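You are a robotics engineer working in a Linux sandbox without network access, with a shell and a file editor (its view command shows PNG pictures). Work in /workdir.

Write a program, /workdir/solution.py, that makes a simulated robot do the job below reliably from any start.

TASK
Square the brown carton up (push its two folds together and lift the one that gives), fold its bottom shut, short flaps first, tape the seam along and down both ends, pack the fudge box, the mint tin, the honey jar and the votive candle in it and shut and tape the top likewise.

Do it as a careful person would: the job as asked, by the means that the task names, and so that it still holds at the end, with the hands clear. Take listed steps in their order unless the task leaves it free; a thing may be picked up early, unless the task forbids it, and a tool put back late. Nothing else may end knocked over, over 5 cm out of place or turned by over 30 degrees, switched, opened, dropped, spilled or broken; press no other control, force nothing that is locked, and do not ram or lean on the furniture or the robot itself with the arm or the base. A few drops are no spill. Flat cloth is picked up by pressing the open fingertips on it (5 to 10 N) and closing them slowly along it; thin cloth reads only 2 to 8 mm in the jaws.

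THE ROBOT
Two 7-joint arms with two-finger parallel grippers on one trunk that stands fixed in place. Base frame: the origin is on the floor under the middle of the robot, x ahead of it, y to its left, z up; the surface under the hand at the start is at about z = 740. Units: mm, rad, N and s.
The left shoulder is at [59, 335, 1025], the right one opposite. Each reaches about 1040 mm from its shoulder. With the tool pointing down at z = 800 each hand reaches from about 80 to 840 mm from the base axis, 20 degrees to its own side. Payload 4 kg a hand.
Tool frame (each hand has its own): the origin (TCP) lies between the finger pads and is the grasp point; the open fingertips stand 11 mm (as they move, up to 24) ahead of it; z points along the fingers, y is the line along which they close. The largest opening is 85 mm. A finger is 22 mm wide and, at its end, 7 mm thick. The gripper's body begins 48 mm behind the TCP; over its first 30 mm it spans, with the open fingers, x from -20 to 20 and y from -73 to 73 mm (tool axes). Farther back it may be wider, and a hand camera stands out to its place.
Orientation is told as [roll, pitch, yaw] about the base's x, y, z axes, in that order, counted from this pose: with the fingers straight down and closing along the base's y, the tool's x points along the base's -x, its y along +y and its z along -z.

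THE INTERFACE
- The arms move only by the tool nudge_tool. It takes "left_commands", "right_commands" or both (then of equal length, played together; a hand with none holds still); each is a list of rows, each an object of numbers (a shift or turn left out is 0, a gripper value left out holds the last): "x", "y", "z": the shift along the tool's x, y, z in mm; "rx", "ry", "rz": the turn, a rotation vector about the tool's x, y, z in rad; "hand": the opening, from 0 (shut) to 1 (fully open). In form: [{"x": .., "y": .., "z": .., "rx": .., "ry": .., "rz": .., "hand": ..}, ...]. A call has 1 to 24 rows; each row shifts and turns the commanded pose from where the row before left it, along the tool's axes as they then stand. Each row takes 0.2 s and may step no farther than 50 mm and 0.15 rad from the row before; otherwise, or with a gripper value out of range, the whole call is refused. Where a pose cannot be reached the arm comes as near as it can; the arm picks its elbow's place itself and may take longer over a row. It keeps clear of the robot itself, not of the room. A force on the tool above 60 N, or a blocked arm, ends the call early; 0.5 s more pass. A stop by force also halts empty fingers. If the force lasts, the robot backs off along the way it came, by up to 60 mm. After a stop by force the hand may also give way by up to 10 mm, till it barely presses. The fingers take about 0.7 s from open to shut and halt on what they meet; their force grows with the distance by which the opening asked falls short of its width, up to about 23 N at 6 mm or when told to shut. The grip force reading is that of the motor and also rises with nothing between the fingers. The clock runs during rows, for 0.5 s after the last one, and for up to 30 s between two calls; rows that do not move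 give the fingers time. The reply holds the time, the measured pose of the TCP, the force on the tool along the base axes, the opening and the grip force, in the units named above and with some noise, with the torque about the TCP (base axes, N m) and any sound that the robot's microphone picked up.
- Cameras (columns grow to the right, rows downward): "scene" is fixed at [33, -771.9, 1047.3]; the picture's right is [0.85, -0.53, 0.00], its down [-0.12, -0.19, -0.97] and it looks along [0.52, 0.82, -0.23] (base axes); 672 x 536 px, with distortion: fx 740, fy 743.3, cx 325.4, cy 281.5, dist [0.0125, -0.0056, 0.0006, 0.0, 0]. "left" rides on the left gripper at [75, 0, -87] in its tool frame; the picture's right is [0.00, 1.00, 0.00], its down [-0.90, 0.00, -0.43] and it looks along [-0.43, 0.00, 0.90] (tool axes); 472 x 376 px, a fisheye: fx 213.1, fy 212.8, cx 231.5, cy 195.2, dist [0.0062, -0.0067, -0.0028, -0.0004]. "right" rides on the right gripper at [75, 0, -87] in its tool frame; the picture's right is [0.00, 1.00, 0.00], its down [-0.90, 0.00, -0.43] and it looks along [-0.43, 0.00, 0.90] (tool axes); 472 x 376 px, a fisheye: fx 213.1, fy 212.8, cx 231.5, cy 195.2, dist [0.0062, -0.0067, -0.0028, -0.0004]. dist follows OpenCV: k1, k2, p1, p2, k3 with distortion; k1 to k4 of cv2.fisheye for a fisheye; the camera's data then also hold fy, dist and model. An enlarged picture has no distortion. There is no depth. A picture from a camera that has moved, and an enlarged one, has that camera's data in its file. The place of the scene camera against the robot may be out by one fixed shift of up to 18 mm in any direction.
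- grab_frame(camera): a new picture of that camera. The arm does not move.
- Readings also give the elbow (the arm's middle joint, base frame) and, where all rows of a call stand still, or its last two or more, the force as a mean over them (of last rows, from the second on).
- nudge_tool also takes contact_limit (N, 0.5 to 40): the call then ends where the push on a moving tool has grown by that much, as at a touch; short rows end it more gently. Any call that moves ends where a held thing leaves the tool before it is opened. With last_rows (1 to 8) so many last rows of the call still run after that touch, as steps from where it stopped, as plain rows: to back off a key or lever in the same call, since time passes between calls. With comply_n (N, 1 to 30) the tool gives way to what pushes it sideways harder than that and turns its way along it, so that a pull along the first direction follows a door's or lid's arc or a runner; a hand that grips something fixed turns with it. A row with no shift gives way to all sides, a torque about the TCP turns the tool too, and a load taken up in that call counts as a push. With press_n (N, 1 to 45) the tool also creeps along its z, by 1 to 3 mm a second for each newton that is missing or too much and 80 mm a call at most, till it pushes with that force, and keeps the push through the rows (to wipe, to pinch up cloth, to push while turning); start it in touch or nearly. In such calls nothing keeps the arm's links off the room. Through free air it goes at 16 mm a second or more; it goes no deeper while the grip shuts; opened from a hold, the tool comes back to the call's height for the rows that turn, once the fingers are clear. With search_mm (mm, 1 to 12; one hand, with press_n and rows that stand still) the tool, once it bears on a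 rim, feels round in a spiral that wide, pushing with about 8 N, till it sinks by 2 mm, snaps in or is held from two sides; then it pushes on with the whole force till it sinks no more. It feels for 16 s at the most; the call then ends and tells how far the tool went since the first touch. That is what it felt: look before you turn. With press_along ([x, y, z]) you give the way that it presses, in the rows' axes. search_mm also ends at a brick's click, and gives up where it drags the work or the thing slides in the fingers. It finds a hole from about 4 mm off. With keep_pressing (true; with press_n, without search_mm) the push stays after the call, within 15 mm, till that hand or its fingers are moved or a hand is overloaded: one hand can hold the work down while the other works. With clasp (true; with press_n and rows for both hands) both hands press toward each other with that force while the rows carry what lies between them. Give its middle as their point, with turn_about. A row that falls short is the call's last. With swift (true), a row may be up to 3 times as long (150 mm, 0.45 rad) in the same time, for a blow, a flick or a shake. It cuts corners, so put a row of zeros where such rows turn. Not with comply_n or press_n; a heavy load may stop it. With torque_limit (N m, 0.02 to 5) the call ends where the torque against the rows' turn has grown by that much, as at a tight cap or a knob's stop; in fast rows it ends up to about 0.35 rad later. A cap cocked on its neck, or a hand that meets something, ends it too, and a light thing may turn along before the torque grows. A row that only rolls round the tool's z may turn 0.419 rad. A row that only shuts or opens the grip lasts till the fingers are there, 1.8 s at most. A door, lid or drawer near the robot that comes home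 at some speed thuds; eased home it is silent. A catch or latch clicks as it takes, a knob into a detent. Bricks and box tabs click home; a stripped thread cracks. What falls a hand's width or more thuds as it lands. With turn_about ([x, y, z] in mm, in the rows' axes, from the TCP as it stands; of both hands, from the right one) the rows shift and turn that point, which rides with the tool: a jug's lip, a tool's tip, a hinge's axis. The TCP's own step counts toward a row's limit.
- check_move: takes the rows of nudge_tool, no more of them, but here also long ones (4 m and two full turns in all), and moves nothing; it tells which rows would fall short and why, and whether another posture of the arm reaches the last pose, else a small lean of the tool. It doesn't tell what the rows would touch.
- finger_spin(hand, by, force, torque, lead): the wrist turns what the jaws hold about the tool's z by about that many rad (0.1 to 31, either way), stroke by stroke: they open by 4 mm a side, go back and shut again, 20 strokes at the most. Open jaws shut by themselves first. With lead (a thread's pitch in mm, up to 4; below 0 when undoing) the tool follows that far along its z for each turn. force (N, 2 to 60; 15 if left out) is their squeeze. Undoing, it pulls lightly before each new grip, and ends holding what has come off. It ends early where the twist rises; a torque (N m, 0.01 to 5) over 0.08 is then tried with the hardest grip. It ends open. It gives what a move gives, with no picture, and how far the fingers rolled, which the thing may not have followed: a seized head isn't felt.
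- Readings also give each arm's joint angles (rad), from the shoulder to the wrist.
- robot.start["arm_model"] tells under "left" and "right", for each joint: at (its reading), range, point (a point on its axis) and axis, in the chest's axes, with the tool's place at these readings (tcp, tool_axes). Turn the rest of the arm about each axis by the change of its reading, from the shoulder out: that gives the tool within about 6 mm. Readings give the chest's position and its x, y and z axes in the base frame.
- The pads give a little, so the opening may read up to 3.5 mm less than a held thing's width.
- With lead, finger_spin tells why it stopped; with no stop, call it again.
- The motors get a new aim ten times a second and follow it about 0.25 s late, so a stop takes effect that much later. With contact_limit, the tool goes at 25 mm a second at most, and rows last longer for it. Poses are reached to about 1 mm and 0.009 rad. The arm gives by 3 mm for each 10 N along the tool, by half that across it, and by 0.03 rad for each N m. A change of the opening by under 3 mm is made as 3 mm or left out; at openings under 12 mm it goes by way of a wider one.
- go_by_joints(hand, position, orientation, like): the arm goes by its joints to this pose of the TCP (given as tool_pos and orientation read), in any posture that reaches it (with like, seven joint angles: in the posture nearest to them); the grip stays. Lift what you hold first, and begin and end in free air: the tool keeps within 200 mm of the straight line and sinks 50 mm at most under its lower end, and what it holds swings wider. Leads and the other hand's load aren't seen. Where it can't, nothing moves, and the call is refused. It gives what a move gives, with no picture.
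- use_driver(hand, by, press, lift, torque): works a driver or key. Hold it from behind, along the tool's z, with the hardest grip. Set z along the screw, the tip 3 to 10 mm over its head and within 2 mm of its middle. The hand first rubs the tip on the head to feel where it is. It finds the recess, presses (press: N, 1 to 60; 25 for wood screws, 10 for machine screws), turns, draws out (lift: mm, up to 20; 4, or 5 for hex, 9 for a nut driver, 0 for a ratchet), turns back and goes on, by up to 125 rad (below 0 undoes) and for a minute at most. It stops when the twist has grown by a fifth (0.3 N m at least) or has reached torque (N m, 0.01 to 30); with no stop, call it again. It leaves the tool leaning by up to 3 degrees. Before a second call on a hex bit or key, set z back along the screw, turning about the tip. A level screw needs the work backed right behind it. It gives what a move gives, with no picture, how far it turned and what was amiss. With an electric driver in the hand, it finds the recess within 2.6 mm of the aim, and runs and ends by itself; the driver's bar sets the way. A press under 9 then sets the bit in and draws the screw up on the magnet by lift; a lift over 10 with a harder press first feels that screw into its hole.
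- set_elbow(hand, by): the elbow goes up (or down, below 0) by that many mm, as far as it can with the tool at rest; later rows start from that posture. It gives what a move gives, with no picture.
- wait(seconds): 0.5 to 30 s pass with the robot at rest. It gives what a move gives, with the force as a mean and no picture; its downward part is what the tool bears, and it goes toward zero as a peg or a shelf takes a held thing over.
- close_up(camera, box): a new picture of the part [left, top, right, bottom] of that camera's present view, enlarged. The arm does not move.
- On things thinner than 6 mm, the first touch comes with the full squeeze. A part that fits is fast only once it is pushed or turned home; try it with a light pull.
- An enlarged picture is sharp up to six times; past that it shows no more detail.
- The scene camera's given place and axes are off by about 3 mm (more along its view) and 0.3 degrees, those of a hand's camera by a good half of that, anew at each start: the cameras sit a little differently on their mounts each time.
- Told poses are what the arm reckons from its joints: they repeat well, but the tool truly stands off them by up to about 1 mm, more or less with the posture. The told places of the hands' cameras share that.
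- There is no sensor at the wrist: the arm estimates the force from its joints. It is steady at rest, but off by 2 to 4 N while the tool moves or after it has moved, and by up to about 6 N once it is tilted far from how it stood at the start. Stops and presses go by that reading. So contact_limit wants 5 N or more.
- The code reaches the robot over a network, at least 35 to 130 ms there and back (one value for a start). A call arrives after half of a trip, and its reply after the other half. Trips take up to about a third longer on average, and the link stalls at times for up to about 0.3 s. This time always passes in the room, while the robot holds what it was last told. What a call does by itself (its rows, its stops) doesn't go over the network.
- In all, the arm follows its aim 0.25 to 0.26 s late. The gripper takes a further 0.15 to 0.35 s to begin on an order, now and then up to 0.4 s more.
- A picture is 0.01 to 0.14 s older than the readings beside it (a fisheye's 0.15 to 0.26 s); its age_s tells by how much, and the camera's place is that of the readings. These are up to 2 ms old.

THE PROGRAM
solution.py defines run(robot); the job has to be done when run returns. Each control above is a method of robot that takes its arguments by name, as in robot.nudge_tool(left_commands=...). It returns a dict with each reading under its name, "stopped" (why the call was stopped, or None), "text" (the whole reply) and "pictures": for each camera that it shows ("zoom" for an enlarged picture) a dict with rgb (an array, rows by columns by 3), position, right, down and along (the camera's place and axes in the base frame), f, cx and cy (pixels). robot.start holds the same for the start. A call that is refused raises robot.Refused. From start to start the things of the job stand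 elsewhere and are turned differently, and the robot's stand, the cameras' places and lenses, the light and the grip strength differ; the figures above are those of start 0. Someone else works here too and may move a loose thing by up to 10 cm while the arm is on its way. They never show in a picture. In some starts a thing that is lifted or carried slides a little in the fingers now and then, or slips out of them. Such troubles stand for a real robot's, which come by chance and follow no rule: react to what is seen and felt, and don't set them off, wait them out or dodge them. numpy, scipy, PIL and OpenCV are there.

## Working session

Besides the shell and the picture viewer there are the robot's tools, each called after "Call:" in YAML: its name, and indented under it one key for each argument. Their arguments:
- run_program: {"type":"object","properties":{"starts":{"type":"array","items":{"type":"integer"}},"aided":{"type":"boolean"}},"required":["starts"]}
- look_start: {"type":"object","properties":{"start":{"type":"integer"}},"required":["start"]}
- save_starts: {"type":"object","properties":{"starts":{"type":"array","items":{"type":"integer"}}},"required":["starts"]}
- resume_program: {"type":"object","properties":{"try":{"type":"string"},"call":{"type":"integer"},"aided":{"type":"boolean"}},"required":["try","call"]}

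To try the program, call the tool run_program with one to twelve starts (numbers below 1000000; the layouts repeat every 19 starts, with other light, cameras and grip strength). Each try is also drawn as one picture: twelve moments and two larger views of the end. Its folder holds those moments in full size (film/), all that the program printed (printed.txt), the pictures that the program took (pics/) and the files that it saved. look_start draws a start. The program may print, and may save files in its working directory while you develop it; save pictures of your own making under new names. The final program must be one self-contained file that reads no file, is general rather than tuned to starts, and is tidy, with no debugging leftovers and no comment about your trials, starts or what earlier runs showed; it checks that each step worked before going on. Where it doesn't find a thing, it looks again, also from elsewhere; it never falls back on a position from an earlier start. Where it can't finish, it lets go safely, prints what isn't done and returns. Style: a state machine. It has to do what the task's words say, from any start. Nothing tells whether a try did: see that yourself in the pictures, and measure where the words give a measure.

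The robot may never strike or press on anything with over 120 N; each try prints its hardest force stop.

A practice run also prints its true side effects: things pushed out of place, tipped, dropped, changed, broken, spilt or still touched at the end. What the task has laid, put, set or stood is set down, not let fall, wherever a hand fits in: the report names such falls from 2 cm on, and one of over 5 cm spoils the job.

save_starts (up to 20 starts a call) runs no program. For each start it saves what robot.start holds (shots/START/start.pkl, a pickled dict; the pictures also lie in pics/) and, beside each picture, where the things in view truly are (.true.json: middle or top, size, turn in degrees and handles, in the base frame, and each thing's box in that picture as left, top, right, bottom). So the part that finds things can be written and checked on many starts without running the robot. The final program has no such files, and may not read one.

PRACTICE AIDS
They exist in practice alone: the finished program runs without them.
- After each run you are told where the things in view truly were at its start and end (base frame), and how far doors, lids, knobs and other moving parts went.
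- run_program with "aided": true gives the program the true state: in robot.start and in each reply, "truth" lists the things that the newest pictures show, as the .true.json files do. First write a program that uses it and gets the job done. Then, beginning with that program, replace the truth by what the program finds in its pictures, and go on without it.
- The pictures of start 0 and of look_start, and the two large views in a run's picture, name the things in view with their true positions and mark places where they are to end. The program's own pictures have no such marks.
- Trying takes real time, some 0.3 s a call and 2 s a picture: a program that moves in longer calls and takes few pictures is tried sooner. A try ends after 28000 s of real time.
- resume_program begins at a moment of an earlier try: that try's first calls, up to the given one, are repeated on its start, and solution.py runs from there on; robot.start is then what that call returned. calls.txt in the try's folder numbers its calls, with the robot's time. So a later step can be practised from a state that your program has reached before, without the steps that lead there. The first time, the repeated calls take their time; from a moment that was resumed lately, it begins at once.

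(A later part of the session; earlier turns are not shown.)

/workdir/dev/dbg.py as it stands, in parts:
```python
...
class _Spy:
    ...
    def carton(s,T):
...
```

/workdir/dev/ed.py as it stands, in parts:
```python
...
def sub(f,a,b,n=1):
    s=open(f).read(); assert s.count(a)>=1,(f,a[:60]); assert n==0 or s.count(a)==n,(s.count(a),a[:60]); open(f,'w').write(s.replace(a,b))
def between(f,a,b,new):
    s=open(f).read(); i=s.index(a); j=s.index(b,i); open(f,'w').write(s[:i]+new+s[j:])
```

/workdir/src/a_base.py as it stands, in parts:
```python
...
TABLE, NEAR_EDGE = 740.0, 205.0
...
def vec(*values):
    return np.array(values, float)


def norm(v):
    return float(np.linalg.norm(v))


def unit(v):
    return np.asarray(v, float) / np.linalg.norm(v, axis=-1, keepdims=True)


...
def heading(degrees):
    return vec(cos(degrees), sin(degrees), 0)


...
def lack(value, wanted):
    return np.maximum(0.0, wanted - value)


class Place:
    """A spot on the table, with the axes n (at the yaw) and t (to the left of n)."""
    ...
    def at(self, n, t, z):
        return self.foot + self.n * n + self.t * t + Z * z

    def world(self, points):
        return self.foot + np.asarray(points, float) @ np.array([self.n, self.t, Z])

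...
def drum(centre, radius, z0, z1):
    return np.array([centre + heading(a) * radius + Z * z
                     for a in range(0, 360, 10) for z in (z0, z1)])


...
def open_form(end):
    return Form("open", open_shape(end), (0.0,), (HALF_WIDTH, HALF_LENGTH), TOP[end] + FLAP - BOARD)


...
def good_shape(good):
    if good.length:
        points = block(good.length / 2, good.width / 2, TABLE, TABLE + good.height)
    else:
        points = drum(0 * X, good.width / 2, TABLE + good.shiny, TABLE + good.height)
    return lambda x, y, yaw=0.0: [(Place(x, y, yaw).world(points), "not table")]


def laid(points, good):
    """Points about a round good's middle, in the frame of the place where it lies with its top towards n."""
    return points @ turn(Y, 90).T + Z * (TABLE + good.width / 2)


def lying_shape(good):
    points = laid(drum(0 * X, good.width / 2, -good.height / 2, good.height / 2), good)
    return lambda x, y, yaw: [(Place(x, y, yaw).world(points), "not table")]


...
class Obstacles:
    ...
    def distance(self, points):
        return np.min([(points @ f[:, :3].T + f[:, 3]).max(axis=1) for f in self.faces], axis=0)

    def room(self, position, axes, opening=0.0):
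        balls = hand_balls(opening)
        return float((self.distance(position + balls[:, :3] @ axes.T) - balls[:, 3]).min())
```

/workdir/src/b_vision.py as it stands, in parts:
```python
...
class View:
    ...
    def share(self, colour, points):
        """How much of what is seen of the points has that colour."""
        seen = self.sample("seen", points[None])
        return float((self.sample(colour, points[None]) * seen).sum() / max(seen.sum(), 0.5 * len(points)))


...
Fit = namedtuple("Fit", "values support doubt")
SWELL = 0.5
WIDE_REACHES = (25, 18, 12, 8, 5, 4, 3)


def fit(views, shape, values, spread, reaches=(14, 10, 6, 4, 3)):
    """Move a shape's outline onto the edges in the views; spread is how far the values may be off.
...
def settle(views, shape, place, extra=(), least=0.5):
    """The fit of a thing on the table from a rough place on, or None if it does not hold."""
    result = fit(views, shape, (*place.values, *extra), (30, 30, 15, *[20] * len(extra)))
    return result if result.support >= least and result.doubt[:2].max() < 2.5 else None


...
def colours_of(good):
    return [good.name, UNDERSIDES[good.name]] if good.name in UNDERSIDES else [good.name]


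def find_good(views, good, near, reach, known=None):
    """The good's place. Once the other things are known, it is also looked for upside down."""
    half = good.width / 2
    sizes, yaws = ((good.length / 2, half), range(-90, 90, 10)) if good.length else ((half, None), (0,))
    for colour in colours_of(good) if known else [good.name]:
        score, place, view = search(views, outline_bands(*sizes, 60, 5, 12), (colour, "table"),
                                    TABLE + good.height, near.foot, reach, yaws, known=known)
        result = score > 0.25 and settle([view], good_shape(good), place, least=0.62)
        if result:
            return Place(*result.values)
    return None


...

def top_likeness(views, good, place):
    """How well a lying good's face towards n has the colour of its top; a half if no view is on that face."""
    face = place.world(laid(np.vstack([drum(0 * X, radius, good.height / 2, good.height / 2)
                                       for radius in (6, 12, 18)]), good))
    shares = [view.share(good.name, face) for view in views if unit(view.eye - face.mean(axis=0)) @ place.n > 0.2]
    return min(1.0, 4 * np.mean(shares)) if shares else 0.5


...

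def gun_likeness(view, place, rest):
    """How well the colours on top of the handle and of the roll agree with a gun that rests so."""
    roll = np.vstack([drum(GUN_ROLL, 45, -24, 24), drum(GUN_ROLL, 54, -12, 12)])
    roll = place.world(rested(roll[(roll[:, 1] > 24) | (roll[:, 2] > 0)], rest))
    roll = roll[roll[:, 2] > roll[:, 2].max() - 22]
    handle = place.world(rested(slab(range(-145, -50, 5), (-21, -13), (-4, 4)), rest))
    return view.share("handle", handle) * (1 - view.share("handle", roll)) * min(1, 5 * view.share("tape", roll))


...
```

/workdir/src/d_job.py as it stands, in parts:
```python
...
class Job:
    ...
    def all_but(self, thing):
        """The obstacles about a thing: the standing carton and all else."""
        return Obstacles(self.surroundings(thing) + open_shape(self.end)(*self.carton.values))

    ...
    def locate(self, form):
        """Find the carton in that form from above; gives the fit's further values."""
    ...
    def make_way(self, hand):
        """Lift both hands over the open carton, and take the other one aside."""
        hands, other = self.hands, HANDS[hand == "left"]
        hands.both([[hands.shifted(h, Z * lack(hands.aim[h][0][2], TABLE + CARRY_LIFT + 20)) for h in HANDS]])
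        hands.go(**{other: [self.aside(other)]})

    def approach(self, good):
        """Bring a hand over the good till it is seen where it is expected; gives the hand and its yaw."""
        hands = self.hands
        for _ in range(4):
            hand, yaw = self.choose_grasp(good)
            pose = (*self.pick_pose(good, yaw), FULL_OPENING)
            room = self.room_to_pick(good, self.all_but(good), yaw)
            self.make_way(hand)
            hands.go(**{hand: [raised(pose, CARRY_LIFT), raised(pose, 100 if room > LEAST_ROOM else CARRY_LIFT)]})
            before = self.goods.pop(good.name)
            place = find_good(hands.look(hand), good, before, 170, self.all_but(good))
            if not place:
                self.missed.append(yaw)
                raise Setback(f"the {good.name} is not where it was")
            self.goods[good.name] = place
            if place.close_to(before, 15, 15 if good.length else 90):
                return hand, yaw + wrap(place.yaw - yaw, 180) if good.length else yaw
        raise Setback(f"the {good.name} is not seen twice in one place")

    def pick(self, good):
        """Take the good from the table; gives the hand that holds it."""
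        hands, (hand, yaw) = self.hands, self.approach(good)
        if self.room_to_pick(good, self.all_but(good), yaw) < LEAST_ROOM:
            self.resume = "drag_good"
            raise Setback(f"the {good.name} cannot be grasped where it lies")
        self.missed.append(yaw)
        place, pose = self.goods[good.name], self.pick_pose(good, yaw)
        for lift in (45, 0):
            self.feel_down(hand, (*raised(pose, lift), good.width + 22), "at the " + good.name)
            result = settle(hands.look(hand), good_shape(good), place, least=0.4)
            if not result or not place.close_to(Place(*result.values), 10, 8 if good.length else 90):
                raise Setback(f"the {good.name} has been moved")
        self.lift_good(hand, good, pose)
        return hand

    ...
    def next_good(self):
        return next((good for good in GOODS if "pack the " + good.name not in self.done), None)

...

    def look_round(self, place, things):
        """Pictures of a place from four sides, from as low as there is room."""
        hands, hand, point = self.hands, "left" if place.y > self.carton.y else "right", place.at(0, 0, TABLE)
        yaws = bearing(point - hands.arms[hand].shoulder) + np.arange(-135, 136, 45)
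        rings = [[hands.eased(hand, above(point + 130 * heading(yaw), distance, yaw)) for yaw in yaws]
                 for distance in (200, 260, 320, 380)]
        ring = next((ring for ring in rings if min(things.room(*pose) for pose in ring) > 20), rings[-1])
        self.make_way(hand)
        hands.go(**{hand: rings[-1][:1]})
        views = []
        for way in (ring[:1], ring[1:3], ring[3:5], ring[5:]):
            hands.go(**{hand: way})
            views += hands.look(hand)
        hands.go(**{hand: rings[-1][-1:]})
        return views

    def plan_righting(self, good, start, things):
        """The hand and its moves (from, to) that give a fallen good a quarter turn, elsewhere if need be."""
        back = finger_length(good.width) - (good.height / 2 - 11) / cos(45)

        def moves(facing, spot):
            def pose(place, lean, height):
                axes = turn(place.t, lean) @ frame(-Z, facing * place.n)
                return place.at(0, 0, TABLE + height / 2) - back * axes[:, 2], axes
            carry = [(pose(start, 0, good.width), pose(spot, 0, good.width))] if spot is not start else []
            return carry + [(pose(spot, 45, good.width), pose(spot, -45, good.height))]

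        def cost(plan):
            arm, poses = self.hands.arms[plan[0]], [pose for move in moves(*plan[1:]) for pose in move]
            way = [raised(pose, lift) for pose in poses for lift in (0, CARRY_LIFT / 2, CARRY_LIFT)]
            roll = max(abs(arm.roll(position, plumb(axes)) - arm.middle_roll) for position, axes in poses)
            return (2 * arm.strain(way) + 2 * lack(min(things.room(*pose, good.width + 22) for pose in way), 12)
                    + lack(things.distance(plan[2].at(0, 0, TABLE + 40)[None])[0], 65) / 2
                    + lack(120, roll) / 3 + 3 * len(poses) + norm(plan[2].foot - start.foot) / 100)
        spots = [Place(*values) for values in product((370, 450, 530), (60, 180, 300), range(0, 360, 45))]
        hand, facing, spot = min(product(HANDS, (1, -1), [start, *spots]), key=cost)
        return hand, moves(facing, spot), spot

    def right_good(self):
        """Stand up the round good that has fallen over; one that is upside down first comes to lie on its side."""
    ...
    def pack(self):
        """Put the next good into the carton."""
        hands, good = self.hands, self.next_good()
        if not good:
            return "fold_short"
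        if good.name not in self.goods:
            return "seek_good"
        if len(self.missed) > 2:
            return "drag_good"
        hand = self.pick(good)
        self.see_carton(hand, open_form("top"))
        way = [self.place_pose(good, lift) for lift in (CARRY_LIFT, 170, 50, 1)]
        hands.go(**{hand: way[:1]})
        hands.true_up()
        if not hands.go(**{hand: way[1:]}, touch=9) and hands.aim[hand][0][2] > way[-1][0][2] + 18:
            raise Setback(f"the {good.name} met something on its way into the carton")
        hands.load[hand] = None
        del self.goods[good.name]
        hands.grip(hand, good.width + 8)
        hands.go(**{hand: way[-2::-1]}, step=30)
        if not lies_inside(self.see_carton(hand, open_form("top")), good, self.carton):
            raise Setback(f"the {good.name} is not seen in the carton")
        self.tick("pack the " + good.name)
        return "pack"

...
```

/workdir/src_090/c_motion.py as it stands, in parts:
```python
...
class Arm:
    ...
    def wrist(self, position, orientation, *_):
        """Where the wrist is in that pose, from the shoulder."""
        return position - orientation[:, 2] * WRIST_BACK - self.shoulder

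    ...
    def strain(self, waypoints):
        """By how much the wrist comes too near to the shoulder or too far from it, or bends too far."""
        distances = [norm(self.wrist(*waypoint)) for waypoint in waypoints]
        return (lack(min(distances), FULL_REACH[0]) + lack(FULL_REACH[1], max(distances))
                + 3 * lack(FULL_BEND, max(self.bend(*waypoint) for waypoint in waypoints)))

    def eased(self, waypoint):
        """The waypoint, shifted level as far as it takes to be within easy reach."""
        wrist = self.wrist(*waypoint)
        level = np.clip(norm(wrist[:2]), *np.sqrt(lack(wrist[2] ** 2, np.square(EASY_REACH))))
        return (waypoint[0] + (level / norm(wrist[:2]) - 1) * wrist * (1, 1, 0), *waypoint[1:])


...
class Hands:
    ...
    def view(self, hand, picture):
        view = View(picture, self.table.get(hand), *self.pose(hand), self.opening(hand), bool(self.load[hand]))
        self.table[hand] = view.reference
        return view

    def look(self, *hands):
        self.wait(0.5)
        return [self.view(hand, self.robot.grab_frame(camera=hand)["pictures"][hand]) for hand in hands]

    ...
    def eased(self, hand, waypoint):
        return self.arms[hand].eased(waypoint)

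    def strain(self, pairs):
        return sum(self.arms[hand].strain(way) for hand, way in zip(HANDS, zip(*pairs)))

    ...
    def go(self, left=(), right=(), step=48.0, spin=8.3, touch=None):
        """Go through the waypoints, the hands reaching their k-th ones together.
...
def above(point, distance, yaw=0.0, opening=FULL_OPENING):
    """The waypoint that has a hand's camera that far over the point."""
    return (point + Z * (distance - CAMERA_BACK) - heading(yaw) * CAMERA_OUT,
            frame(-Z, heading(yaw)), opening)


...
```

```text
truly, parts that move: brown carton back bottom flap turns from 90 (shut) to 0 (open) degrees: 0 at the start, 0 to 90.4 on the way, 90.2 at the end; brown carton right bottom flap turns from 90 (shut) to 0 (open) degrees: -0 at the start, -0.1 to 151.4 on the way, 89.9 at the end; brown carton back wall turns from 90 (shut) to 0 (open) degrees: 178 at the start, 45 to 178 on the way, 92.5 at the end; brown carton front bottom flap turns from 90 (shut) to 0 (open) degrees: 0 at the start, 0 to 90.4 on the way, 90.2 at the end; brown carton back top flap turns from 90 (shut) to 0 (open) degrees: 0 at the start, 0 to 1.5 on the way, 1.2 at the end; brown carton left bottom flap turns from 90 (shut) to 0 (open) degrees: 0 at the start, 0 to 151.1 on the way, 89.9 at the end; brown carton left wall turns from 90 (shut) to 0 (open) degrees: 2 at the start, 2 to 135 on the way, 87.5 at the end; brown carton front top flap turns from 90 (shut) to 0 (open) degrees: 0 at the start, 0 to 1.4 on the way, 0.4 at the end
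pack (top): the mint tin is not where it was
pack (top): the mint tin has been moved
pack (top): the mint tin is not where it was
pack (top): the mint tin is not where it was
pack (top): the mint tin has been moved
pack (top): the mint tin is not where it was
pack (top): the mint tin is not where it was
pack (top): the mint tin is not where it was
pack (top): the mint tin is not where it was
Not done: pack the mint tin, pack the honey jar, pack the votive candle, fold the top shut, tape the top

start 163: the program ran to its end; ended at 1201 s after 687 calls; force stops 0; side effects: none; picture: runs/093_start163/film.png
truly, at the start (base frame, mm): brown carton middle [345.0, -185.0, 742.0], turned -77.0 degrees; fudge box middle [286.0, 29.0, 755.0], turned -17.0 degrees; brown carton inside top [302.0, -195.0, 818.0], turned -77.0 degrees; mint tin middle [517.0, 77.0, 752.0], turned -99.0 degrees; honey jar middle [345.0, 124.0, 761.0], turned -25.0 degrees; votive candle middle [482.0, -32.0, 759.0], turned -95.0 degrees; leaflet middle [720.0, -260.0, 873.0], turned -90.0 degrees; brown carton back top flap middle [466.0, -310.0, 751.0], turned to 0.0 degrees (shut 90.0, open 0.0); green tape gun middle [390.0, -519.0, 769.0], turned -16.0 degrees; brown carton back wall middle [380.0, -331.0, 751.0], turned to 178.0 degrees (shut 90.0, open 0.0); brown carton left top flap middle [419.0, -131.0, 748.0], turned to 0.0 degrees (shut 90.0, open 0.0); brown carton front top flap middle [431.0, -164.0, 742.0], turned to 0.0 degrees (shut 90.0, open 0.0); brown carton back bottom flap middle [293.0, -351.0, 751.0], turned to 0.0 degrees (shut 90.0, open 0.0); brown carton left wall middle [337.0, -151.0, 748.0], turned to 2.0 degrees (shut 90.0,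 open 0.0); marker pen middle [820.0, 250.0, 749.0], turned -58.0 degrees; brown carton front bottom flap middle [259.0, -205.0, 742.0], turned to 0.0 degrees (shut 90.0, open 0.0)
truly, at the end (base frame, mm): brown carton middle [522.0, -226.0, 792.0], turned -90.0 degrees; fudge box middle [410.0, -215.0, 761.0], turned -89.0 degrees; brown carton inside top [445.0, -225.0, 748.0], turned -90.0 degrees; mint tin middle [432.0, -299.0, 760.0], turned -168.0 degrees; honey jar middle [488.0, -203.0, 767.0], turned -91.0 degrees; votive candle middle [482.0, -256.0, 766.0], turned -81.0 degrees; brown carton back top flap middle [369.0, -231.0, 881.0], turned to 1.0 degrees (shut 90.0, open 0.0); brown carton right top flap middle [445.0, -340.0, 877.0], turned to -0.0 degrees (shut 90.0, open 0.0); brown carton left top flap middle [446.0, -116.0, 877.0], turned to 0.0 degrees (shut 90.0, open 0.0); brown carton front top flap middle [522.0, -226.0, 881.0], turned to 0.1 degrees (shut 90.0, open 0.0); brown carton back wall middle [368.0, -231.0, 792.0], turned to 92.6 degrees (shut 90.0, open 0.0); brown carton right wall middle [444.0, -340.0, 792.0], turned to 87.4 degrees (shut 90.0, open 0.0); brown carton left wall middle [446.0, -116.0, 792.0], turned to 87.4 degrees (shut 90.0, open 0.0); brown carton back bottom flap middle [407.0, -231.0, 742.0], turned to 90.2 degrees (shut 90.0, open 0.0); brown carton right bottom flap middle [443.0, -302.0, 746.0], turned to 89.9 degrees (shut 90.0, open 0.0); brown carton left bottom flap middle [447.0, -155.0, 746.0], turned to 89.9 degrees (shut 90.0, open 0.0)
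truly, parts that move: brown carton back top flap turns from 90 (shut) to 0 (open) degrees: 0 at the start, 0 to 1.8 on the way, 1 at the end; brown carton back wall turns from 90 (shut) to 0 (open) degrees: 178 at the start, 45 to 178 on the way, 92.6 at the end; brown carton left top flap turns from 90 (shut) to 0 (open) degrees: 0 at the start, 0 to 0 on the way, 0 at the end; brown carton front top flap turns from 90 (shut) to 0 (open) degrees: 0 at the start, 0 to 1.2 on the way, 0.1 at the end; brown carton back bottom flap turns from 90 (shut) to 0 (open) degrees: 0 at the start, 0 to 90.3 on the way, 90.2 at the end; brown carton left wall turns from 90 (shut) to 0 (open) degrees: 2 at the start, 2 to 135 on the way, 87.4 at the end; brown carton front bottom flap turns from 90 (shut) to 0 (open) degrees: 0 at the start, 0 to 90.4 on the way, 90.2 at the end; brown carton left bottom flap turns from 90 (shut) to 0 (open) degrees: 0 at the start, 0 to 153.2 on the way, 89.9 at the end
pack (top): the mint tin has been moved
pack (top): the honey jar is not where it was
right_good (top): left hand out of reach, approached as far as the arm can: row 1 (row 1: the arm would meet the robot's body; short by 32.0 mm and 0.0 rad)
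right_good (top): left hand out of reach, approached as far as the arm can: row 1 (row 1: the arm would meet the robot's body; short by 35.0 mm and 0.0 rad)
pack (top): the honey jar is not where it was
pack (top): the honey jar is not where it was
pack (top): the honey jar is not where it was
pack (top): the honey jar is not where it was
pack (top): the honey jar is not where it was
pack (top): the honey jar is not where it was
right_good (top): left hand out of reach, approached as far as the arm can: row 1 (row 1: the arm would meet the robot's body; short by 34.0 mm and 0.0 rad)
Not done: fold the top shut, tape the top

start 164: the program ran to its end; ended at 589 s after 329 calls; force stops 0; side effects: none; picture: runs/093_start164/film.png
truly, at the start (base frame, mm): brown carton middle [538.0, -158.0, 742.0], turned -90.0 degrees; fudge box middle [675.0, 30.0, 755.0], turned -12.0 degrees; brown carton inside top [493.0, -158.0, 818.0], turned -90.0 degrees; mint tin middle [417.0, 68.0, 752.0], turned -161.0 degrees; honey jar middle [363.0, -56.0, 761.0], turned 69.0 degrees; votive candle middle [446.0, 232.0, 759.0], turned -146.0 degrees; brown carton back bottom flap middle [448.0, -308.0, 751.0], turned to 0.0 degrees (shut 90.0, open 0.0); brown carton back wall middle [537.0, -308.0, 751.0], turned to 178.0 degrees (shut 90.0, open 0.0); brown carton right bottom flap middle [452.0, -343.0, 744.0], turned to -0.0 degrees (shut 90.0, open 0.0); brown carton right wall middle [537.0, -344.0, 744.0], turned to 2.0 degrees (shut 90.0, open 0.0); brown carton front bottom flap middle [449.0, -158.0, 742.0], turned to 0.0 degrees (shut 90.0, open 0.0); brown carton left bottom flap middle [453.0, -123.0, 748.0], turned to 0.0 degrees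 (shut 90.0, open 0.0); brown carton back top flap middle [626.0, -309.0, 751.0], turned to 0.0 degrees (shut 90.0, open 0.0); brown carton left wall middle [538.0, -123.0, 748.0], turned to 2.0 degrees (shut 90.0, open 0.0); brown carton front top flap middle [627.0, -159.0, 742.0], turned to 0.0 degrees (shut 90.0, open 0.0); brown carton left top flap middle [623.0, -124.0, 748.0], turned to 0.0 degrees (shut 90.0, open 0.0)
truly, at the end (base frame, mm): brown carton middle [516.0, -257.0, 792.0], turned -91.0 degrees; fudge box middle [412.0, -247.0, 761.0], turned -91.0 degrees; mint tin middle [423.0, 61.0, 766.0], turned 154.0 degrees; honey jar middle [363.0, -56.0, 761.0], turned 69.0 degrees; votive candle middle [446.0, 232.0, 759.0], turned -146.0 degrees; brown carton left top flap middle [440.0, -148.0, 877.0], turned to 0.0 degrees (shut 90.0, open 0.0); brown carton left wall middle [440.0, -148.0, 792.0], turned to 87.5 degrees (shut 90.0, open 0.0); brown carton back top flap middle [363.0, -262.0, 881.0], turned to 0.7 degrees (shut 90.0, open 0.0); brown carton front top flap middle [516.0, -257.0, 881.0], turned to 0.9 degrees (shut 90.0, open 0.0); brown carton back wall middle [363.0, -262.0, 792.0], turned to 92.5 degrees (shut 90.0, open 0.0); mirror drum middle [375.0, 795.0, 800.0], turned -90.0 degrees; brown carton front bottom flap middle [478.0, -257.0, 742.0], turned to 90.3 degrees (shut 90.0, open 0.0); brown carton back bottom flap middle [401.0, -262.0, 742.0], turned to 90.3 degrees (shut 90.0, open 0.0); brown carton right top flap middle [439.0, -371.0, 877.0], turned to 0.1 degrees (shut 90.0, open 0.0)
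truly, parts that move: brown carton back bottom flap turns from 90 (shut) to 0 (open) degrees: 0 at the start, 0 to 90.4 on the way, 90.3 at the end; brown carton back wall turns from 90 (shut) to 0 (open) degrees: 178 at the start, 45 to 178 on the way, 92.5 at the end; brown carton right bottom flap turns from 90 (shut) to 0 (open) degrees: -0 at the start, -0 to 153 on the way, 90 at the end; brown carton right wall turns from 90 (shut) to 0 (open) degrees: 2 at the start, 2 to 135 on the way, 87.5 at the end; brown carton front bottom flap turns from 90 (shut) to 0 (open) degrees: 0 at the start, 0 to 90.4 on the way, 90.3 at the end; brown carton left bottom flap turns from 90 (shut) to 0 (open) degrees: 0 at the start, 0 to 152.5 on the way, 90 at the end; brown carton back top flap turns from 90 (shut) to 0 (open) degrees: 0 at the start, 0 to 1 on the way, 0.7 at the end; brown carton left wall turns from 90 (shut) to 0 (open) degrees: 2 at the start, 2 to 135 on the way, 87.5 at the end
pack (top): the fingers met something tip
pack (top): the mint tin is not where it was
pack (top): the mint tin is not where it was
pack (top): the mint tin is not where it was
pack (top): the mint tin is not where it was
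pack (top): the mint tin is not where it was
pack (top): the mint tin is not where it was
pack (top): the mint tin is not where it was
pack (top): the mint tin is not where it was
Not done: pack the mint tin, pack the honey jar, pack the votive candle, fold the top shut, tape the top
```

```bash
cd /workdir/dev; for k in 163; do grep -E "TIP|STRAY|FALLEN|PLAN|top [01]|STATE pack|STATE seek|STATE right|STATE drag|SETBACK|fit good|fit lying|ROOM|look_round|TXT" ../runs/093_start$k/log.txt | sed -n '/TIP honey/,$p' | sed 's/ carton \[.*//; s/ d \[.*//' | cut -c1-150 | head -120; done
```

```text
   TIP honey jar turned left [344.8 124.8] top towards 15
   TIPPED
   ROOM honey jar left 315 48.7 [344.8 124.8  -4.8]
SETBACK Setback('the honey jar is not where it was')
STATE pack top call 284
STATE seek_good top call 284
   fit good_shape [482.2 -29.7   0.2] s1.00
   STRAY honey jar [338. 125.   0.]
STATE right_good top call 309
 #312 t597 look_round:1890  L F[-1 2 2] e[-0 -1 -0] g85 q[-0.4 0.6 -1.8 1.8 0.6 1.5 1.5] E[275 429 1373] 
 #313 t598 look_round:1893  L F[1 2 2] e[-1 -0 -1] g85 q[-0.1 0.8 -1.4 2.2 1.0 1.0 1.2] E[350 376 1326] 
 #316 t603 look_round:1893  L F[1 2 2] e[0 -0 -0] g85 q[0.1 0.6 -0.9 2.0 0.7 0.9 0.0] E[306 307 1365] 
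 #319 t608 look_round:1893  L F[-1 2 0] e[0 -0 -1] g85 q[0.2 0.5 -0.5 2.0 0.4 0.7 -1.0] E[262 301 1393] 
 #322 t612 look_round:1893  L F[0 2 2] e[-1 0 -1] g85 q[0.5 0.3 -0.1 2.2 0.0 0.6 -2.2] E[184 275 1423] 
 #325 t615 look_round:1895  L F[-1 3 3] e[-0 1 -0] g85 q[0.4 0.0 -0.1 1.9 -0.0 1.2 -2.2] E[73 330 1445] 
   fit good_shape [344.5 125.3  -4.3] s0.70
   fit lying_shape [344.  125.2  14.9] s0.99
   top 1.00
   fit lying_shape [344.1 125.2  15.1] s0.99
   top 1.00
   fit lying_shape [344.6 125.1 103.2] s0.57
   top 0.53
   fit lying_shape [345.4 126.6 118.3] s0.43
   fit lying_shape [344.  125.2 194.9] s0.99
   top 0.30
   fit lying_shape [344.1 125.2 195.1] s0.99
   top 0.31
   fit lying_shape [344.6 125.1 283.2] s0.57
   top 0.38
   fit lying_shape [345.4 126.6 298.3] s0.43
   FALLEN honey jar [344.  125.2  14.9]
   PLAN left 1 [344.  125.2  14.9]
    TXT left hand out of reach, approached as far as the arm can: row 1 (row 1: the arm would meet the robot's body; short by 32.0 mm and 0.0 rad)
SETBACK OutOfReach("left hand out of reach, approached as far as the arm can: row 1 (row 1: the arm would meet the robot's body; short by 32.0 mm and 
STATE seek_good top call 343
   fit good_shape [482.4 -29.9   0.8] s1.00
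   STRAY honey jar [338.  125.1   0. ]
STATE right_good top call 368
 #371 t689 look_round:1890  L F[-1 2 -0] e[-0 -0 0] g85 q[0.4 0.0 -0.3 1.9 0.0 1.2 2.2] E[75 329 1445] 
 #372 t691 look_round:1893  L F[-0 2 -1] e[-0 -1 0] g85 q[0.5 0.3 -0.3 2.2 0.2 0.6 2.1] E[182 262 1422] 
 #375 t695 look_round:1893  L F[-1 2 -2] e[1 -1 0] g85 q[0.8 0.5 0.2 2.0 -0.1 0.7 0.8] E[186 195 1403] 
 #378 t700 look_round:1893  L F[-1 1 -2] e[1 -1 -0] g85 q[1.0 0.5 0.6 2.0 -0.4 0.8 -0.3] E[180 162 1392] 
 #381 t704 look_round:1893  L F[0 1 0] e[-0 -1 0] g85 q[1.3 0.5 1.1 2.3 -0.7 0.8 -1.5] E[120 135 1393] 
 #384 t707 look_round:1895  L F[-0 -0 -1] e[0 -0 0] g85 q[2.0 0.2 1.7 1.9 -0.2 1.3 -1.9] E[41 258 1439] 
   fit good_shape [345.2 125.8   0.6] s0.69
   fit lying_shape [344.9 125.7  14.8] s1.00
   top 1.00
   fit lying_shape [344.9 125.7  15. ] s1.00
   top 1.00
   fit lying_shape [345.5 125.7 102.9] s0.58
   top 0.58
   fit lying_shape [346.2 127.4 117.5] s0.44
   fit lying_shape [344.9 125.7 194.8] s1.00
   top 0.29
   fit lying_shape [344.9 125.7 195. ] s1.00
   top 0.29
   fit lying_shape [345.5 125.7 282.9] s0.58
   top 0.37
   fit lying_shape [346.2 127.4 297.5] s0.44
   FALLEN honey jar [344.9 125.7  14.8]
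   PLAN left 1 [344.9 125.7  14.8]
    TXT left hand out of reach, approached as far as the arm can: row 1 (row 1: the arm would meet the robot's body; short by 35.0 mm and 0.0 rad)
SETBACK OutOfReach("left hand out of reach, approached as far as the arm can: row 1 (row 1: the arm would meet the robot's body; short by 35.0 mm and 
STATE seek_good top call 402
   fit good_shape [345.7 127.8  -0.1] s0.93
STATE pack top call 406
   ROOM honey jar left 315 48.7 [345.7 127.8  -0.1]
SETBACK Setback('the honey jar is not where it was')
STATE pack top call 415
STATE seek_good top call 415
   fit good_shape [346.2 127.8   1.3] s0.92
STATE pack top call 419
   ROOM honey jar right 75 48.7 [346.2 127.8   1.3]
SETBACK Setback('the honey jar is not where it was')
STATE pack top call 428
STATE seek_good top call 428
   fit good_shape [346.1 127.8   3. ] s0.95
STATE pack top call 432
   ROOM honey jar left 255 48.7 [346.1 127.8   3. ]
SETBACK Setback('the honey jar is not where it was')
STATE pack top call 441
STATE seek_good top call 441
   fit good_shape [346.  127.6  -1.6] s0.95
STATE pack top call 445
STATE drag_good top call 445
    TXT stopped in row 2 (left hand): the force on the tool changed by as much as was asked; the commanded pose now lies on the row's line, as far alo
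STATE pack top call 451
   ROOM honey jar left 315 48.7 [426.  127.6  -1.6]
   fit good_shape [340.2 127.4  -5.2] s0.61
SETBACK Setback('the honey jar is not where it was')
STATE pack top call 460
STATE seek_good top call 460
   fit good_shape [338.8 126.1   5.2] s0.99
STATE pack top call 464
   ROOM honey jar right 75 48.7 [338.8 126.1   5.2]
SETBACK Setback('the honey jar is not where it was')
STATE pack top call 473
STATE seek_good top call 473
   fit good_shape [338.6 125.8  -0.5] s0.91
STATE pack top call 477
   ROOM honey jar left 255 48.7 [338.6 125.8  -0.5]
SETBACK Setback('the honey jar is not where it was')
STATE pack top call 486
STATE seek_good top call 486
   fit good_shape [482.1 -29.9  -0.9] s1.00
   STRAY honey jar [332.  122.3   0. ]
STATE right_good top call 511
 #514 t908 look_round:1890  L F[0 -3 -0] e[1 1 -0] g85 q[0.4 0.0 -0.4 1.9 0.0 1.2 2.2] E[71 332 1445] 
 #515 t910 look_round:1893  L F[-1 -0 1] e[0 1 -1] g85 q[0.5 0.3 -0.3 2.2 0.2 0.6 2.1] E[182 266 1422] 
 #518 t914 look_round:1893  L F[-0 -2 -1] e[1 0 -1] g85 q[0.8 0.4 0.1 2.0 -0.1 0.7 0.8] E[186 197 1404] 
 #521 t919 look_round:1893  L F[0 -1 0] e[1 0 -1] g85 q[1.0 0.5 0.6 2.0 -0.4 0.7 -0.3] E[181 170 1395] 
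 #524 t923 look_round:1893  L F[-0 -2 -0] e[1 1 0] g85 q[1.3 0.5 1.0 2.3 -0.6 0.7 -1.5] E[121 147 1399] 
 #527 t926 look_round:1895  L F[1 -0 0] e[1 0 -0] g85 q[2.1 0.1 1.7 1.9 -0.1 1.2 -2.0] E[48 286 1443] 
   fit good_shape [337.1 124.9   1.1] s0.67
   fit lying_shape [336.8 125.   14.8] s1.00
   top 1.00
   fit lying_shape [336.8 125.   15.2] s1.00
   top 1.00
   fit lying_shape [337.1 124.7 102.9] s0.58
   top 0.50
```

```bash
cd /workdir/dev; for k in 159 156; do echo == $k; grep -E "TIP |STRAY|FALLEN|PLAN|STATE seek|STATE right|STATE drag|SETBACK|fit good|ROOM|inside" ../runs/093_start$k/log.txt | sed -n '/TIP honey/,$p' | sed 's/ carton \[.*//; s/ d \[.*//; s/fit good_shape//' | cut -c1-110 | head -62; done
```

```text
== 159
== 156
   TIP honey jar turned left [268.6 195.5] top towards 105
   ROOM honey jar right 75 48.7 [268.6 195.5  -2.9]
SETBACK Setback('the honey jar is not where it was')
STATE seek_good top call 395
   inside 0.00
    [379.2 281.8  -2.8] s1.00
   STRAY honey jar [266.  197.2   0. ]
STATE right_good top call 420
    [270.5 196.8  -8.1] s0.66
   FALLEN honey jar [270.  196.2 104.9]
   PLAN right 2 [450.  60. 135.]
   ROOM honey jar left 315 34.0 [450.  60. 135.]
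    [451.9  60.2   2.7] s0.99
    [452.1  59.7   6.6] s0.95
    [451.7  60.2  -8.2] s0.78
SETBACK OutOfReach('left hand out of reach, approached as far as the arm can: row 2 (row 2: joint 1 at its end
   ROOM honey jar left 315 34.1 [451.9  60.2   2.7]
    [452.4  62.5   0.4] s0.96
    [453.5  61.8   2.3] s0.97
    [454.6  61.6  -3.9] s0.92
   inside 1.00
    [381.9 282.5   1. ] s1.00
   TIP votive candle side left [381.9 282.5] top towards -120
   ROOM votive candle left 330 45.7 [381.9 282.5   1. ]
    [373.1 289.3  -5.6] s0.89
    [374.7 288.4  -6. ] s0.81
    [373.  289.6  -4.1] s0.92
SETBACK Setback('the fingers did not shut on the votive candle')
   ROOM votive candle left 30 45.7 [373.1 289.3  -5.6]
    [372.7 290.4  -1.1] s0.75
    [373.1 291.3  10.7] s0.68
    [373.6 292.5  -5.7] s0.70
SETBACK Setback('the fingers did not shut on the votive candle')
   ROOM votive candle left 270 45.7 [372.7 290.4  -1.1]
    [374.7 289.7  -6.6] s0.79
    [374.8 289.7  -5.5] s0.75
    [374.3 292.5  -2.8] s0.69
SETBACK Setback('the fingers did not shut on the votive candle')
STATE drag_good top call 585
   ROOM votive candle left 345 45.7 [454.7 289.7  -6.6]
    [400.7 139.7   0. ] s0.00
SETBACK Setback('the votive candle is not where it was')
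STATE seek_good top call 600
    [378.9 291.2  -3.2] s0.57
    [377.3 295.3   1.2] s0.54
    [379.4 290.5  -0.8] s0.69
   ROOM votive candle left 285 45.7 [379.4 290.5  -0.8]
    [378.9 289.8 -12.8] s0.79
    [378.5 289.6  -9.1] s0.65
    [378.2 292.   -3.7] s0.68
SETBACK Setback('the fingers did not shut on the votive candle')
   ROOM votive candle left 45 45.7 [378.9 289.8 -12.8]
    [376.1 292.6   8.2] s0.78
    [376.4 292.8  15.3] s0.75
    [375.7 293.    3.6] s0.67
   inside 0.12
SETBACK Setback('the votive candle is not seen in the carton')
STATE seek_good top call 660
    [602.6 104.9   3.3] s0.22
    [ 687.6 -321.    -1.7] s0.21
    [703.  151.8   3.2] s0.23
   inside 0.11
```

```bash
cd /workdir/dev; grep -B7 -A6 "would meet the robot" ../runs/093_start163/log.txt | grep -v "fit\|top" | head -24 | cut -c1-170; grep -B14 -A3 "joint 1 at its end" ../runs/093_start156/log.txt | grep -v "fit\|top" | head -20 | cut -c1-170; sed -n 1960,1975p ../solution.py | head -0; grep -n "def right_good" -A18 ../solution.py | cut -c1-100 | head -20
```

```text
 #327 t618 make_way:1773  R F[-0 0 -0] e[-2 1 1] g85 q[-0.4 0.1 0.3 1.6 -0.0 1.5 0.7] E[94 -352 1444] 
 #328 t623 right_good:1930  L F[-0 -1 -0] e[0 1 -0] g66 q[0.2 0.9 -0.2 1.6 -0.3 1.4 -0.5] E[380 279 1294] 
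 #329 t626 feel_down:1512  L F[-0 4 -1] e[-0 0 -0] g66 q[0.2 1.0 -0.2 1.6 -0.3 1.3 -0.4] E[412 270 1248] 
 #330 t628 lift_good:1812  L F[-0 4 -0] e[-0 0 0] g43 q[0.2 1.0 -0.2 1.6 -0.3 1.3 -0.4] E[411 270 1248] 
 #332 t632 lift_good:1817  L F[-0 0 -1] e[0 -1 -1] g43 q[0.2 0.7 -0.2 1.5 -0.3 1.7 -0.5] E[320 291 1354] 
 #333 t636 set_down:1850  L F[2 4 0] e[-1 -0 -1] g43 q[1.7 0.7 0.6 2.5 1.4 0.4 -2.9] E[22 69 1352] 
 #334 t637 set_down:1852  L F[0 -1 -0] e[-1 -0 66] g43 q[1.7 0.7 0.6 2.5 1.4 0.4 -3.0] E[22 65 1349]  
    TXT left hand out of reach, approached as far as the arm can: row 1 (row 1: the arm would meet the robot's body; short by 32.0 mm and 0.0 rad)
SETBACK OutOfReach("left hand out of reach, approached as far as the arm can: row 1 (row 1: the arm would meet the robot's body; short by 32.0 mm and 0.0 rad)")
 #336 t640 rise:1031  L F[0 -0 1] e[-0 0 1] g43 q[1.7 0.1 0.5 2.3 0.9 1.0 -2.2] E[57 270 1441] 
 #337 t641 rise:1031  R F[0 0 -0] e[-0 0 0] g85 q[-0.4 0.1 0.3 1.6 -0.0 1.5 0.7] E[94 -352 1444] 
 #338 t642 rise:1031  L F[0 0 1] e[0 0 0] g43 q[1.7 0.1 0.5 2.3 0.9 1.0 -2.2] E[57 269 1441] 
 #339 t646 set_down:1850  L F[-3 -3 -1] e[-0 -1 -0] g43 q[0.3 0.9 0.1 1.6 -0.4 1.4 -0.3] E[365 234 1298] 
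 #340 t649 set_down:1852  L F[1 0 2] e[-0 -0 0] g43 q[0.3 1.0 0.1 1.6 -0.4 1.3 -0.3] E[398 225 1253] 
 #341 t650 set_down:1854  L F[1 0 2] e[-0 -0 0] g65 q[0.3 1.0 0.1 1.6 -0.4 1.3 -0.3] E[398 225 1253] 
--
 #386 t709 make_way:1773  R F[0 -0 0] e[-2 1 -1] g85 q[-0.3 0.1 0.4 1.6 -0.0 1.5 0.8] E[97 -348 1444] 
 #387 t714 right_good:1930  L F[0 0 -3] e[1 -1 -1] g66 q[0.7 1.0 0.7 1.6 -0.7 1.7 0.0] E[335 116 1261] 
 #388 t718 feel_down:1512  L F[-2 -1 3] e[-1 0 0] g66 q[0.7 1.1 0.7 1.6 -0.8 1.6 0.1] E[360 105 1215] 
 #389 t720 lift_good:1812  L F[-2 -2 3] e[-1 0 1] g43 q[0.7 1.1 0.7 1.6 -0.8 1.6 0.1] E[360 105 1216] 
 #391 t723 lift_good:1817  L F[-3 -1 1] e[-1 0 0] g43 q[0.7 0.7 0.8 1.5 -0.6 1.9 -0.1] E[283 145 1330] 
 #392 t728 set_down:1850  L F[-2 1 3] e[-1 -0 1] g43 q[1.8 0.7 0.6 2.5 1.4 0.4 -2.9] E[16 67 1350] 
 #393 t729 set_down:1852  L F[0 -0 0] e[-0 -0 70] g43 q[1.8 0.7 0.6 2.5 1.4 0.4 -2.9] E[17 66 1350]  
    TXT left hand out of reach, approached as far as the arm can: row 1 (row 1: the arm would meet the robot's body; short by 35.0 mm and 0.0 rad)
 #459 t843 make_way:1772  L F[0 0 0] e[0 0 0] g85 q[1.6 -1.0 1.0 1.6 0.9 2.0 -0.4] E[78 679 1260] R F[1 -0 2] e[-0 0 0] g65 q[0.2 0.9 -0.5 1.1 -0.4 1.4 1.9] E[380 -284 12
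 #460 t848 make_way:1773  R F[1 0 1] e[2 0 1] g85 q[-0.5 0.1 0.3 1.6 -0.0 1.5 0.7] E[96 -355 1443] 
 #461 t852 approach:1783  L F[0 3 0] e[-0 0 -0] g85 q[2.9 -0.9 1.8 1.8 1.1 1.2 -0.7] E[394 387 1275] 
 #463 pic left 
 #464 t856 feel_down:1512  L F[-0 -2 -1] e[-0 1 -0] g66 q[3.0 -1.0 1.9 1.9 1.2 1.1 -0.8] E[413 379 1249] 
 #466 pic left 
 #467 t860 feel_down:1512  L F[1 0 0] e[-0 -0 -0] g66 q[3.0 -1.1 2.0 1.9 1.3 1.0 -0.8] E[429 369 1223] 
 #469 pic left 
 #470 t863 lift_good:1812  L F[1 0 0] e[-0 -0 0] g43 q[3.0 -1.1 2.0 1.9 1.3 1.0 -0.8] E[429 368 1224] 
 #472 t866 lift_good:1817  L F[0 -0 -2] e[-0 -1 0] g43 q[2.9 -0.8 1.6 1.7 0.9 1.4 -0.6] E[359 393 1314] 
 #473 t867 see_carton:1110  L F[-1 0 -2] e[106 168 -49] g43 q[3.1 -0.9 1.6 1.6 0.9 1.5 -0.9] E[380 345 1297]  
    TXT left hand out of reach, approached as far as the arm can: row 2 (row 2: joint 1 at its end (1 is at the shoulder); short by 15.0 mm and 0.035 rad)
SETBACK OutOfReach('left hand out of reach, approached as far as the arm can: row 2 (row 2: joint 1 at its end (1 is at the shoulder); short by 15.0 mm and 0.035 rad)')
 #475 t869 rise:1031  L F[-1 0 -2] e[0 0 0] g43 q[3.1 -0.9 1.6 1.6 0.9 1.5 -0.9] E[380 345 1297] 
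 #476 t871 rise:1031  R F[-1 1 0] e[-1 -1 0] g85 q[-0.5 0.1 0.3 1.6 -0.0 1.5 0.7] E[96 -355 1443] 
 #477 t872 rise:1031  L F[-1 0 -2] e[0 0 0] g43 q[3.1 -0.9 1.6 1.6 0.9 1.5 -0.9] E[380 345 1297] 
1920:    def right_good(self):
1921-        """Stand up the round good that has fallen over; one that is upside down first comes to
1922-        hands, good, self.resume = self.hands, self.next_good(), "seek_good"
1923-        things, rough = self.all_but(good), self.goods.pop(good.name)
1924-        start = find_fallen(self.look_round(rough, things), good, rough)
1925-        if not start:
1926-            raise Setback(f"the fallen {good.name} is not seen from nearby")
1927-        hand, moves, spot = self.plan_righting(good, start, things)
1928-        self.make_way(hand)
1929-        for pose, goal in moves:
1930-            hands.go(**{hand: [hands.eased(hand, (pose[0] + Z * 280, plumb(pose[1]), good.width
1931-                               raised(pose, CARRY_LIFT), raised(pose, 70)]})
1932-            self.feel_down(hand, pose, "at the fallen " + good.name)
1933-            self.lift_good(hand, good, pose)
1934-            self.set_down(hand, goal)
1935-        self.goods[good.name] = spot
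1936-        return "pack"
1937-
1938-    def pack(self):
```

```bash
cd /workdir/dev; cat > e94.py <<'EOF'
from ed import *
between(B,'def top_likeness(','def gun_likeness(','''def top_face(good):
    """Points on a round good's top, about its middle."""
    return np.vstack([drum(0 * X, radius, good.height / 2, good.height / 2) for radius in (6, 12, 18)])


def top_likeness(views, good, place):
    """How well a lying good's face towards n has the colour of its top; a half if no view is on that face."""
    face = place.world(laid(top_face(good), good))
    shares = [view.share(good.name, face) for view in views if unit(view.eye - face.mean(axis=0)) @ place.n > 0.2]
    return min(1.0, 4 * np.mean(shares)) if shares else 0.5


def find_fallen(views, good, near):
    """The place of a round good that lies with its top towards n or that stands on its top; else None."""
    standing = fit(views, good_shape(good), near.values, (30, 30, 15))
    fits = [fit(views, lying_shape(good), (near.x, near.y, yaw), (30, 30, 15)) for yaw in range(0, 180, 45)]
    lying = max(fits, key=lambda result: result.support)
    if lying.support > max(standing.support, LEAST_SUPPORT):
        ends = [Place(*lying.values + (0, 0, angle)) for angle in (0, 180)]
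        return max(ends, key=partial(top_likeness, views, good))
    place = Place(*standing.values)
    face = place.at(0, 0, TABLE + good.height / 2) + top_face(good)
    known = max(view.share(colour, face) for view in views for colour in colours_of(good)) > 0.3
    return place if standing.support > LEAST_SUPPORT and not known else None


''')
sub(B,"settle([view], good_shape(good), place, least=0.62)","settle([view], good_shape(good), place, least=LEAST_SUPPORT)")
sub(B,"SWELL = 0.5\n","SWELL = 0.5\nLEAST_SUPPORT = 0.62\n")
sub(D,"settle(hands.look(hand), good_shape(good), place, least=0.4)","settle(hands.look(hand), good_shape(good), place, least=LEAST_SUPPORT)")
sub(D,'''                self.goods[good.name] = place
                return "pack"
        self.locate(open_form("top"))
''','''                self.goods[good.name] = place
                return "right_good"
        self.locate(open_form("top"))
''')
between(D,'    def look_round(','    def plan_righting(','''    def look_round(self, place, things):
        """Pictures of a place from four sides, from as low as there is room."""
        hands, hand = self.hands, "left" if place.y > self.carton.y else "right"
        points = [place.foot + vec(30, 0, TABLE) + 110 * heading(yaw) for yaw in range(0, 360, 45)]
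        rings = [[hands.eased(hand, above(point, distance)) for point in points] for distance in (200, 260, 320, 380)]
        ring = next((ring for ring in rings if min(things.room(*pose) for pose in ring) > 20), rings[-1])
        self.make_way(hand)
        views = []
        for way in ([rings[-1][0], ring[0]], ring[1:3], ring[3:5], ring[5:7]):
            hands.go(**{hand: way})
            views += hands.look(hand)
        hands.go(**{hand: [rings[-1][6]]})
        return views

''')
sub(D,'''            return (2 * arm.strain(way) + 2 * lack(min(things.room(*pose, good.width + 22) for pose in way), 12)
                    + lack(things.distance(plan[2].at(0, 0, TABLE + 40)[None])[0], 65) / 2
''','''            from_trunk = min(norm((arm.shoulder + arm.wrist(*pose))[:2]) for pose in way)
            return (2 * arm.strain(way) + 2 * lack(min(things.room(*pose, good.width + 22) for pose in way), 12)
                    + lack(things.distance(plan[2].at(0, 0, TABLE + 40)[None])[0], 65) / 2 + lack(from_trunk, 280)
''')
between(D,'    def right_good(','        hand, moves, spot = self.plan_righting(','''    def right_good(self):
        """Stand the next good up if it has fallen over; one that is upside down first comes to lie on its side."""
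        hands, good = self.hands, self.next_good()
        self.resume = "drag_good" if len(self.missed) > 2 else "pack"
        things, rough = self.all_but(good), self.goods[good.name]
        start = not good.length and find_fallen(self.look_round(rough, things), good, rough)
        if not start:
            return self.resume
        self.resume = "seek_good"
''')
sub(D,'''        if len(self.missed) > 2:
            return "drag_good"
        hand = self.pick(good)''','''        if len(self.missed) > 2:
            return "right_good"
        hand = self.pick(good)''')
EOF
cat ed.py; python3 e94.py; sed -n '/def seek_good/,/def pack/p' ../src/d_job.py
```

```text
import re
A,B,C,D=('/workdir/src/%s.py'%n for n in('a_base','b_vision','c_motion','d_job'))
def sub(f,a,b,n=1):
    s=open(f).read(); assert s.count(a)>=1,(f,a[:60]); assert n==0 or s.count(a)==n,(s.count(a),a[:60]); open(f,'w').write(s.replace(a,b))
def between(f,a,b,new):
    s=open(f).read(); i=s.index(a); j=s.index(b,i); open(f,'w').write(s[:i]+new+s[j:])
    def seek_good(self):
        """Look for the next good all over the table, then in the carton, and then as one that has fallen over."""
        good, near, views = self.next_good(), Place(470, self.carton.y + 150), []
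        for fresh in self.overviews():
            views += fresh
            place = find_good(fresh, good, near, 500, self.all_but(good))
            if place:
                self.goods[good.name] = place
                return "right_good"
        self.locate(open_form("top"))
        if lies_inside(self.hands.look("right")[0], good, self.carton):
            self.tick("pack the " + good.name)
            return "pack"
        for other in GOODS[GOODS.index(good) + 1:]:
            before = self.goods[other.name]
            self.goods[other.name] = find_good(views, other, before, 130, self.all_but(other)) or before
        place = None if good.length else find_stray(views, good, near, 500, self.all_but(good))
        if not place:
            raise Setback(f"the {good.name} is not found")
        self.goods[good.name] = place
        return "right_good"

    def look_round(self, place, things):
        """Pictures of a place from four sides, from as low as there is room."""
        hands, hand = self.hands, "left" if place.y > self.carton.y else "right"
        points = [place.foot + vec(30, 0, TABLE) + 110 * heading(yaw) for yaw in range(0, 360, 45)]
        rings = [[hands.eased(hand, above(point, distance)) for point in points] for distance in (200, 260, 320, 380)]
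        ring = next((ring for ring in rings if min(things.room(*pose) for pose in ring) > 20), rings[-1])
        self.make_way(hand)
        views = []
        for way in ([rings[-1][0], ring[0]], ring[1:3], ring[3:5], ring[5:7]):
            hands.go(**{hand: way})
            views += hands.look(hand)
        hands.go(**{hand: [rings[-1][6]]})
        return views

    def plan_righting(self, good, start, things):
        """The hand and its moves (from, to) that give a fallen good a quarter turn, elsewhere if need be."""
        back = finger_length(good.width) - (good.height / 2 - 11) / cos(45)

        def moves(facing, spot):
            def pose(place, lean, height):
                axes = turn(place.t, lean) @ frame(-Z, facing * place.n)
                return place.at(0, 0, TABLE + height / 2) - back * axes[:, 2], axes
            carry = [(pose(start, 0, good.width), pose(spot, 0, good.width))] if spot is not start else []
            return carry + [(pose(spot, 45, good.width), pose(spot, -45, good.height))]

        def cost(plan):
            arm, poses = self.hands.arms[plan[0]], [pose for move in moves(*plan[1:]) for pose in move]
            way = [raised(pose, lift) for pose in poses for lift in (0, CARRY_LIFT / 2, CARRY_LIFT)]
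            roll = max(abs(arm.roll(position, plumb(axes)) - arm.middle_roll) for position, axes in poses)
            from_trunk = min(norm((arm.shoulder + arm.wrist(*pose))[:2]) for pose in way)
            return (2 * arm.strain(way) + 2 * lack(min(things.room(*pose, good.width + 22) for pose in way), 12)
                    + lack(things.distance(plan[2].at(0, 0, TABLE + 40)[None])[0], 65) / 2 + lack(from_trunk, 280)
                    + lack(120, roll) / 3 + 3 * len(poses) + norm(plan[2].foot - start.foot) / 100)
        spots = [Place(*values) for values in product((370, 450, 530), (60, 180, 300), range(0, 360, 45))]
        hand, facing, spot = min(product(HANDS, (1, -1), [start, *spots]), key=cost)
        return hand, moves(facing, spot), spot

    def right_good(self):
        """Stand the next good up if it has fallen over; one that is upside down first comes to lie on its side."""
        hands, good = self.hands, self.next_good()
        self.resume = "drag_good" if len(self.missed) > 2 else "pack"
        things, rough = self.all_but(good), self.goods[good.name]
        start = not good.length and find_fallen(self.look_round(rough, things), good, rough)
        if not start:
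            return self.resume
        self.resume = "seek_good"
        hand, moves, spot = self.plan_righting(good, start, things)
        self.make_way(hand)
        for pose, goal in moves:
            hands.go(**{hand: [hands.eased(hand, (pose[0] + Z * 280, plumb(pose[1]), good.width + 22)),
                               raised(pose, CARRY_LIFT), raised(pose, 70)]})
            self.feel_down(hand, pose, "at the fallen " + good.name)
            self.lift_good(hand, good, pose)
            self.set_down(hand, goal)
        self.goods[good.name] = spot
        return "pack"

    def pack(self):
```

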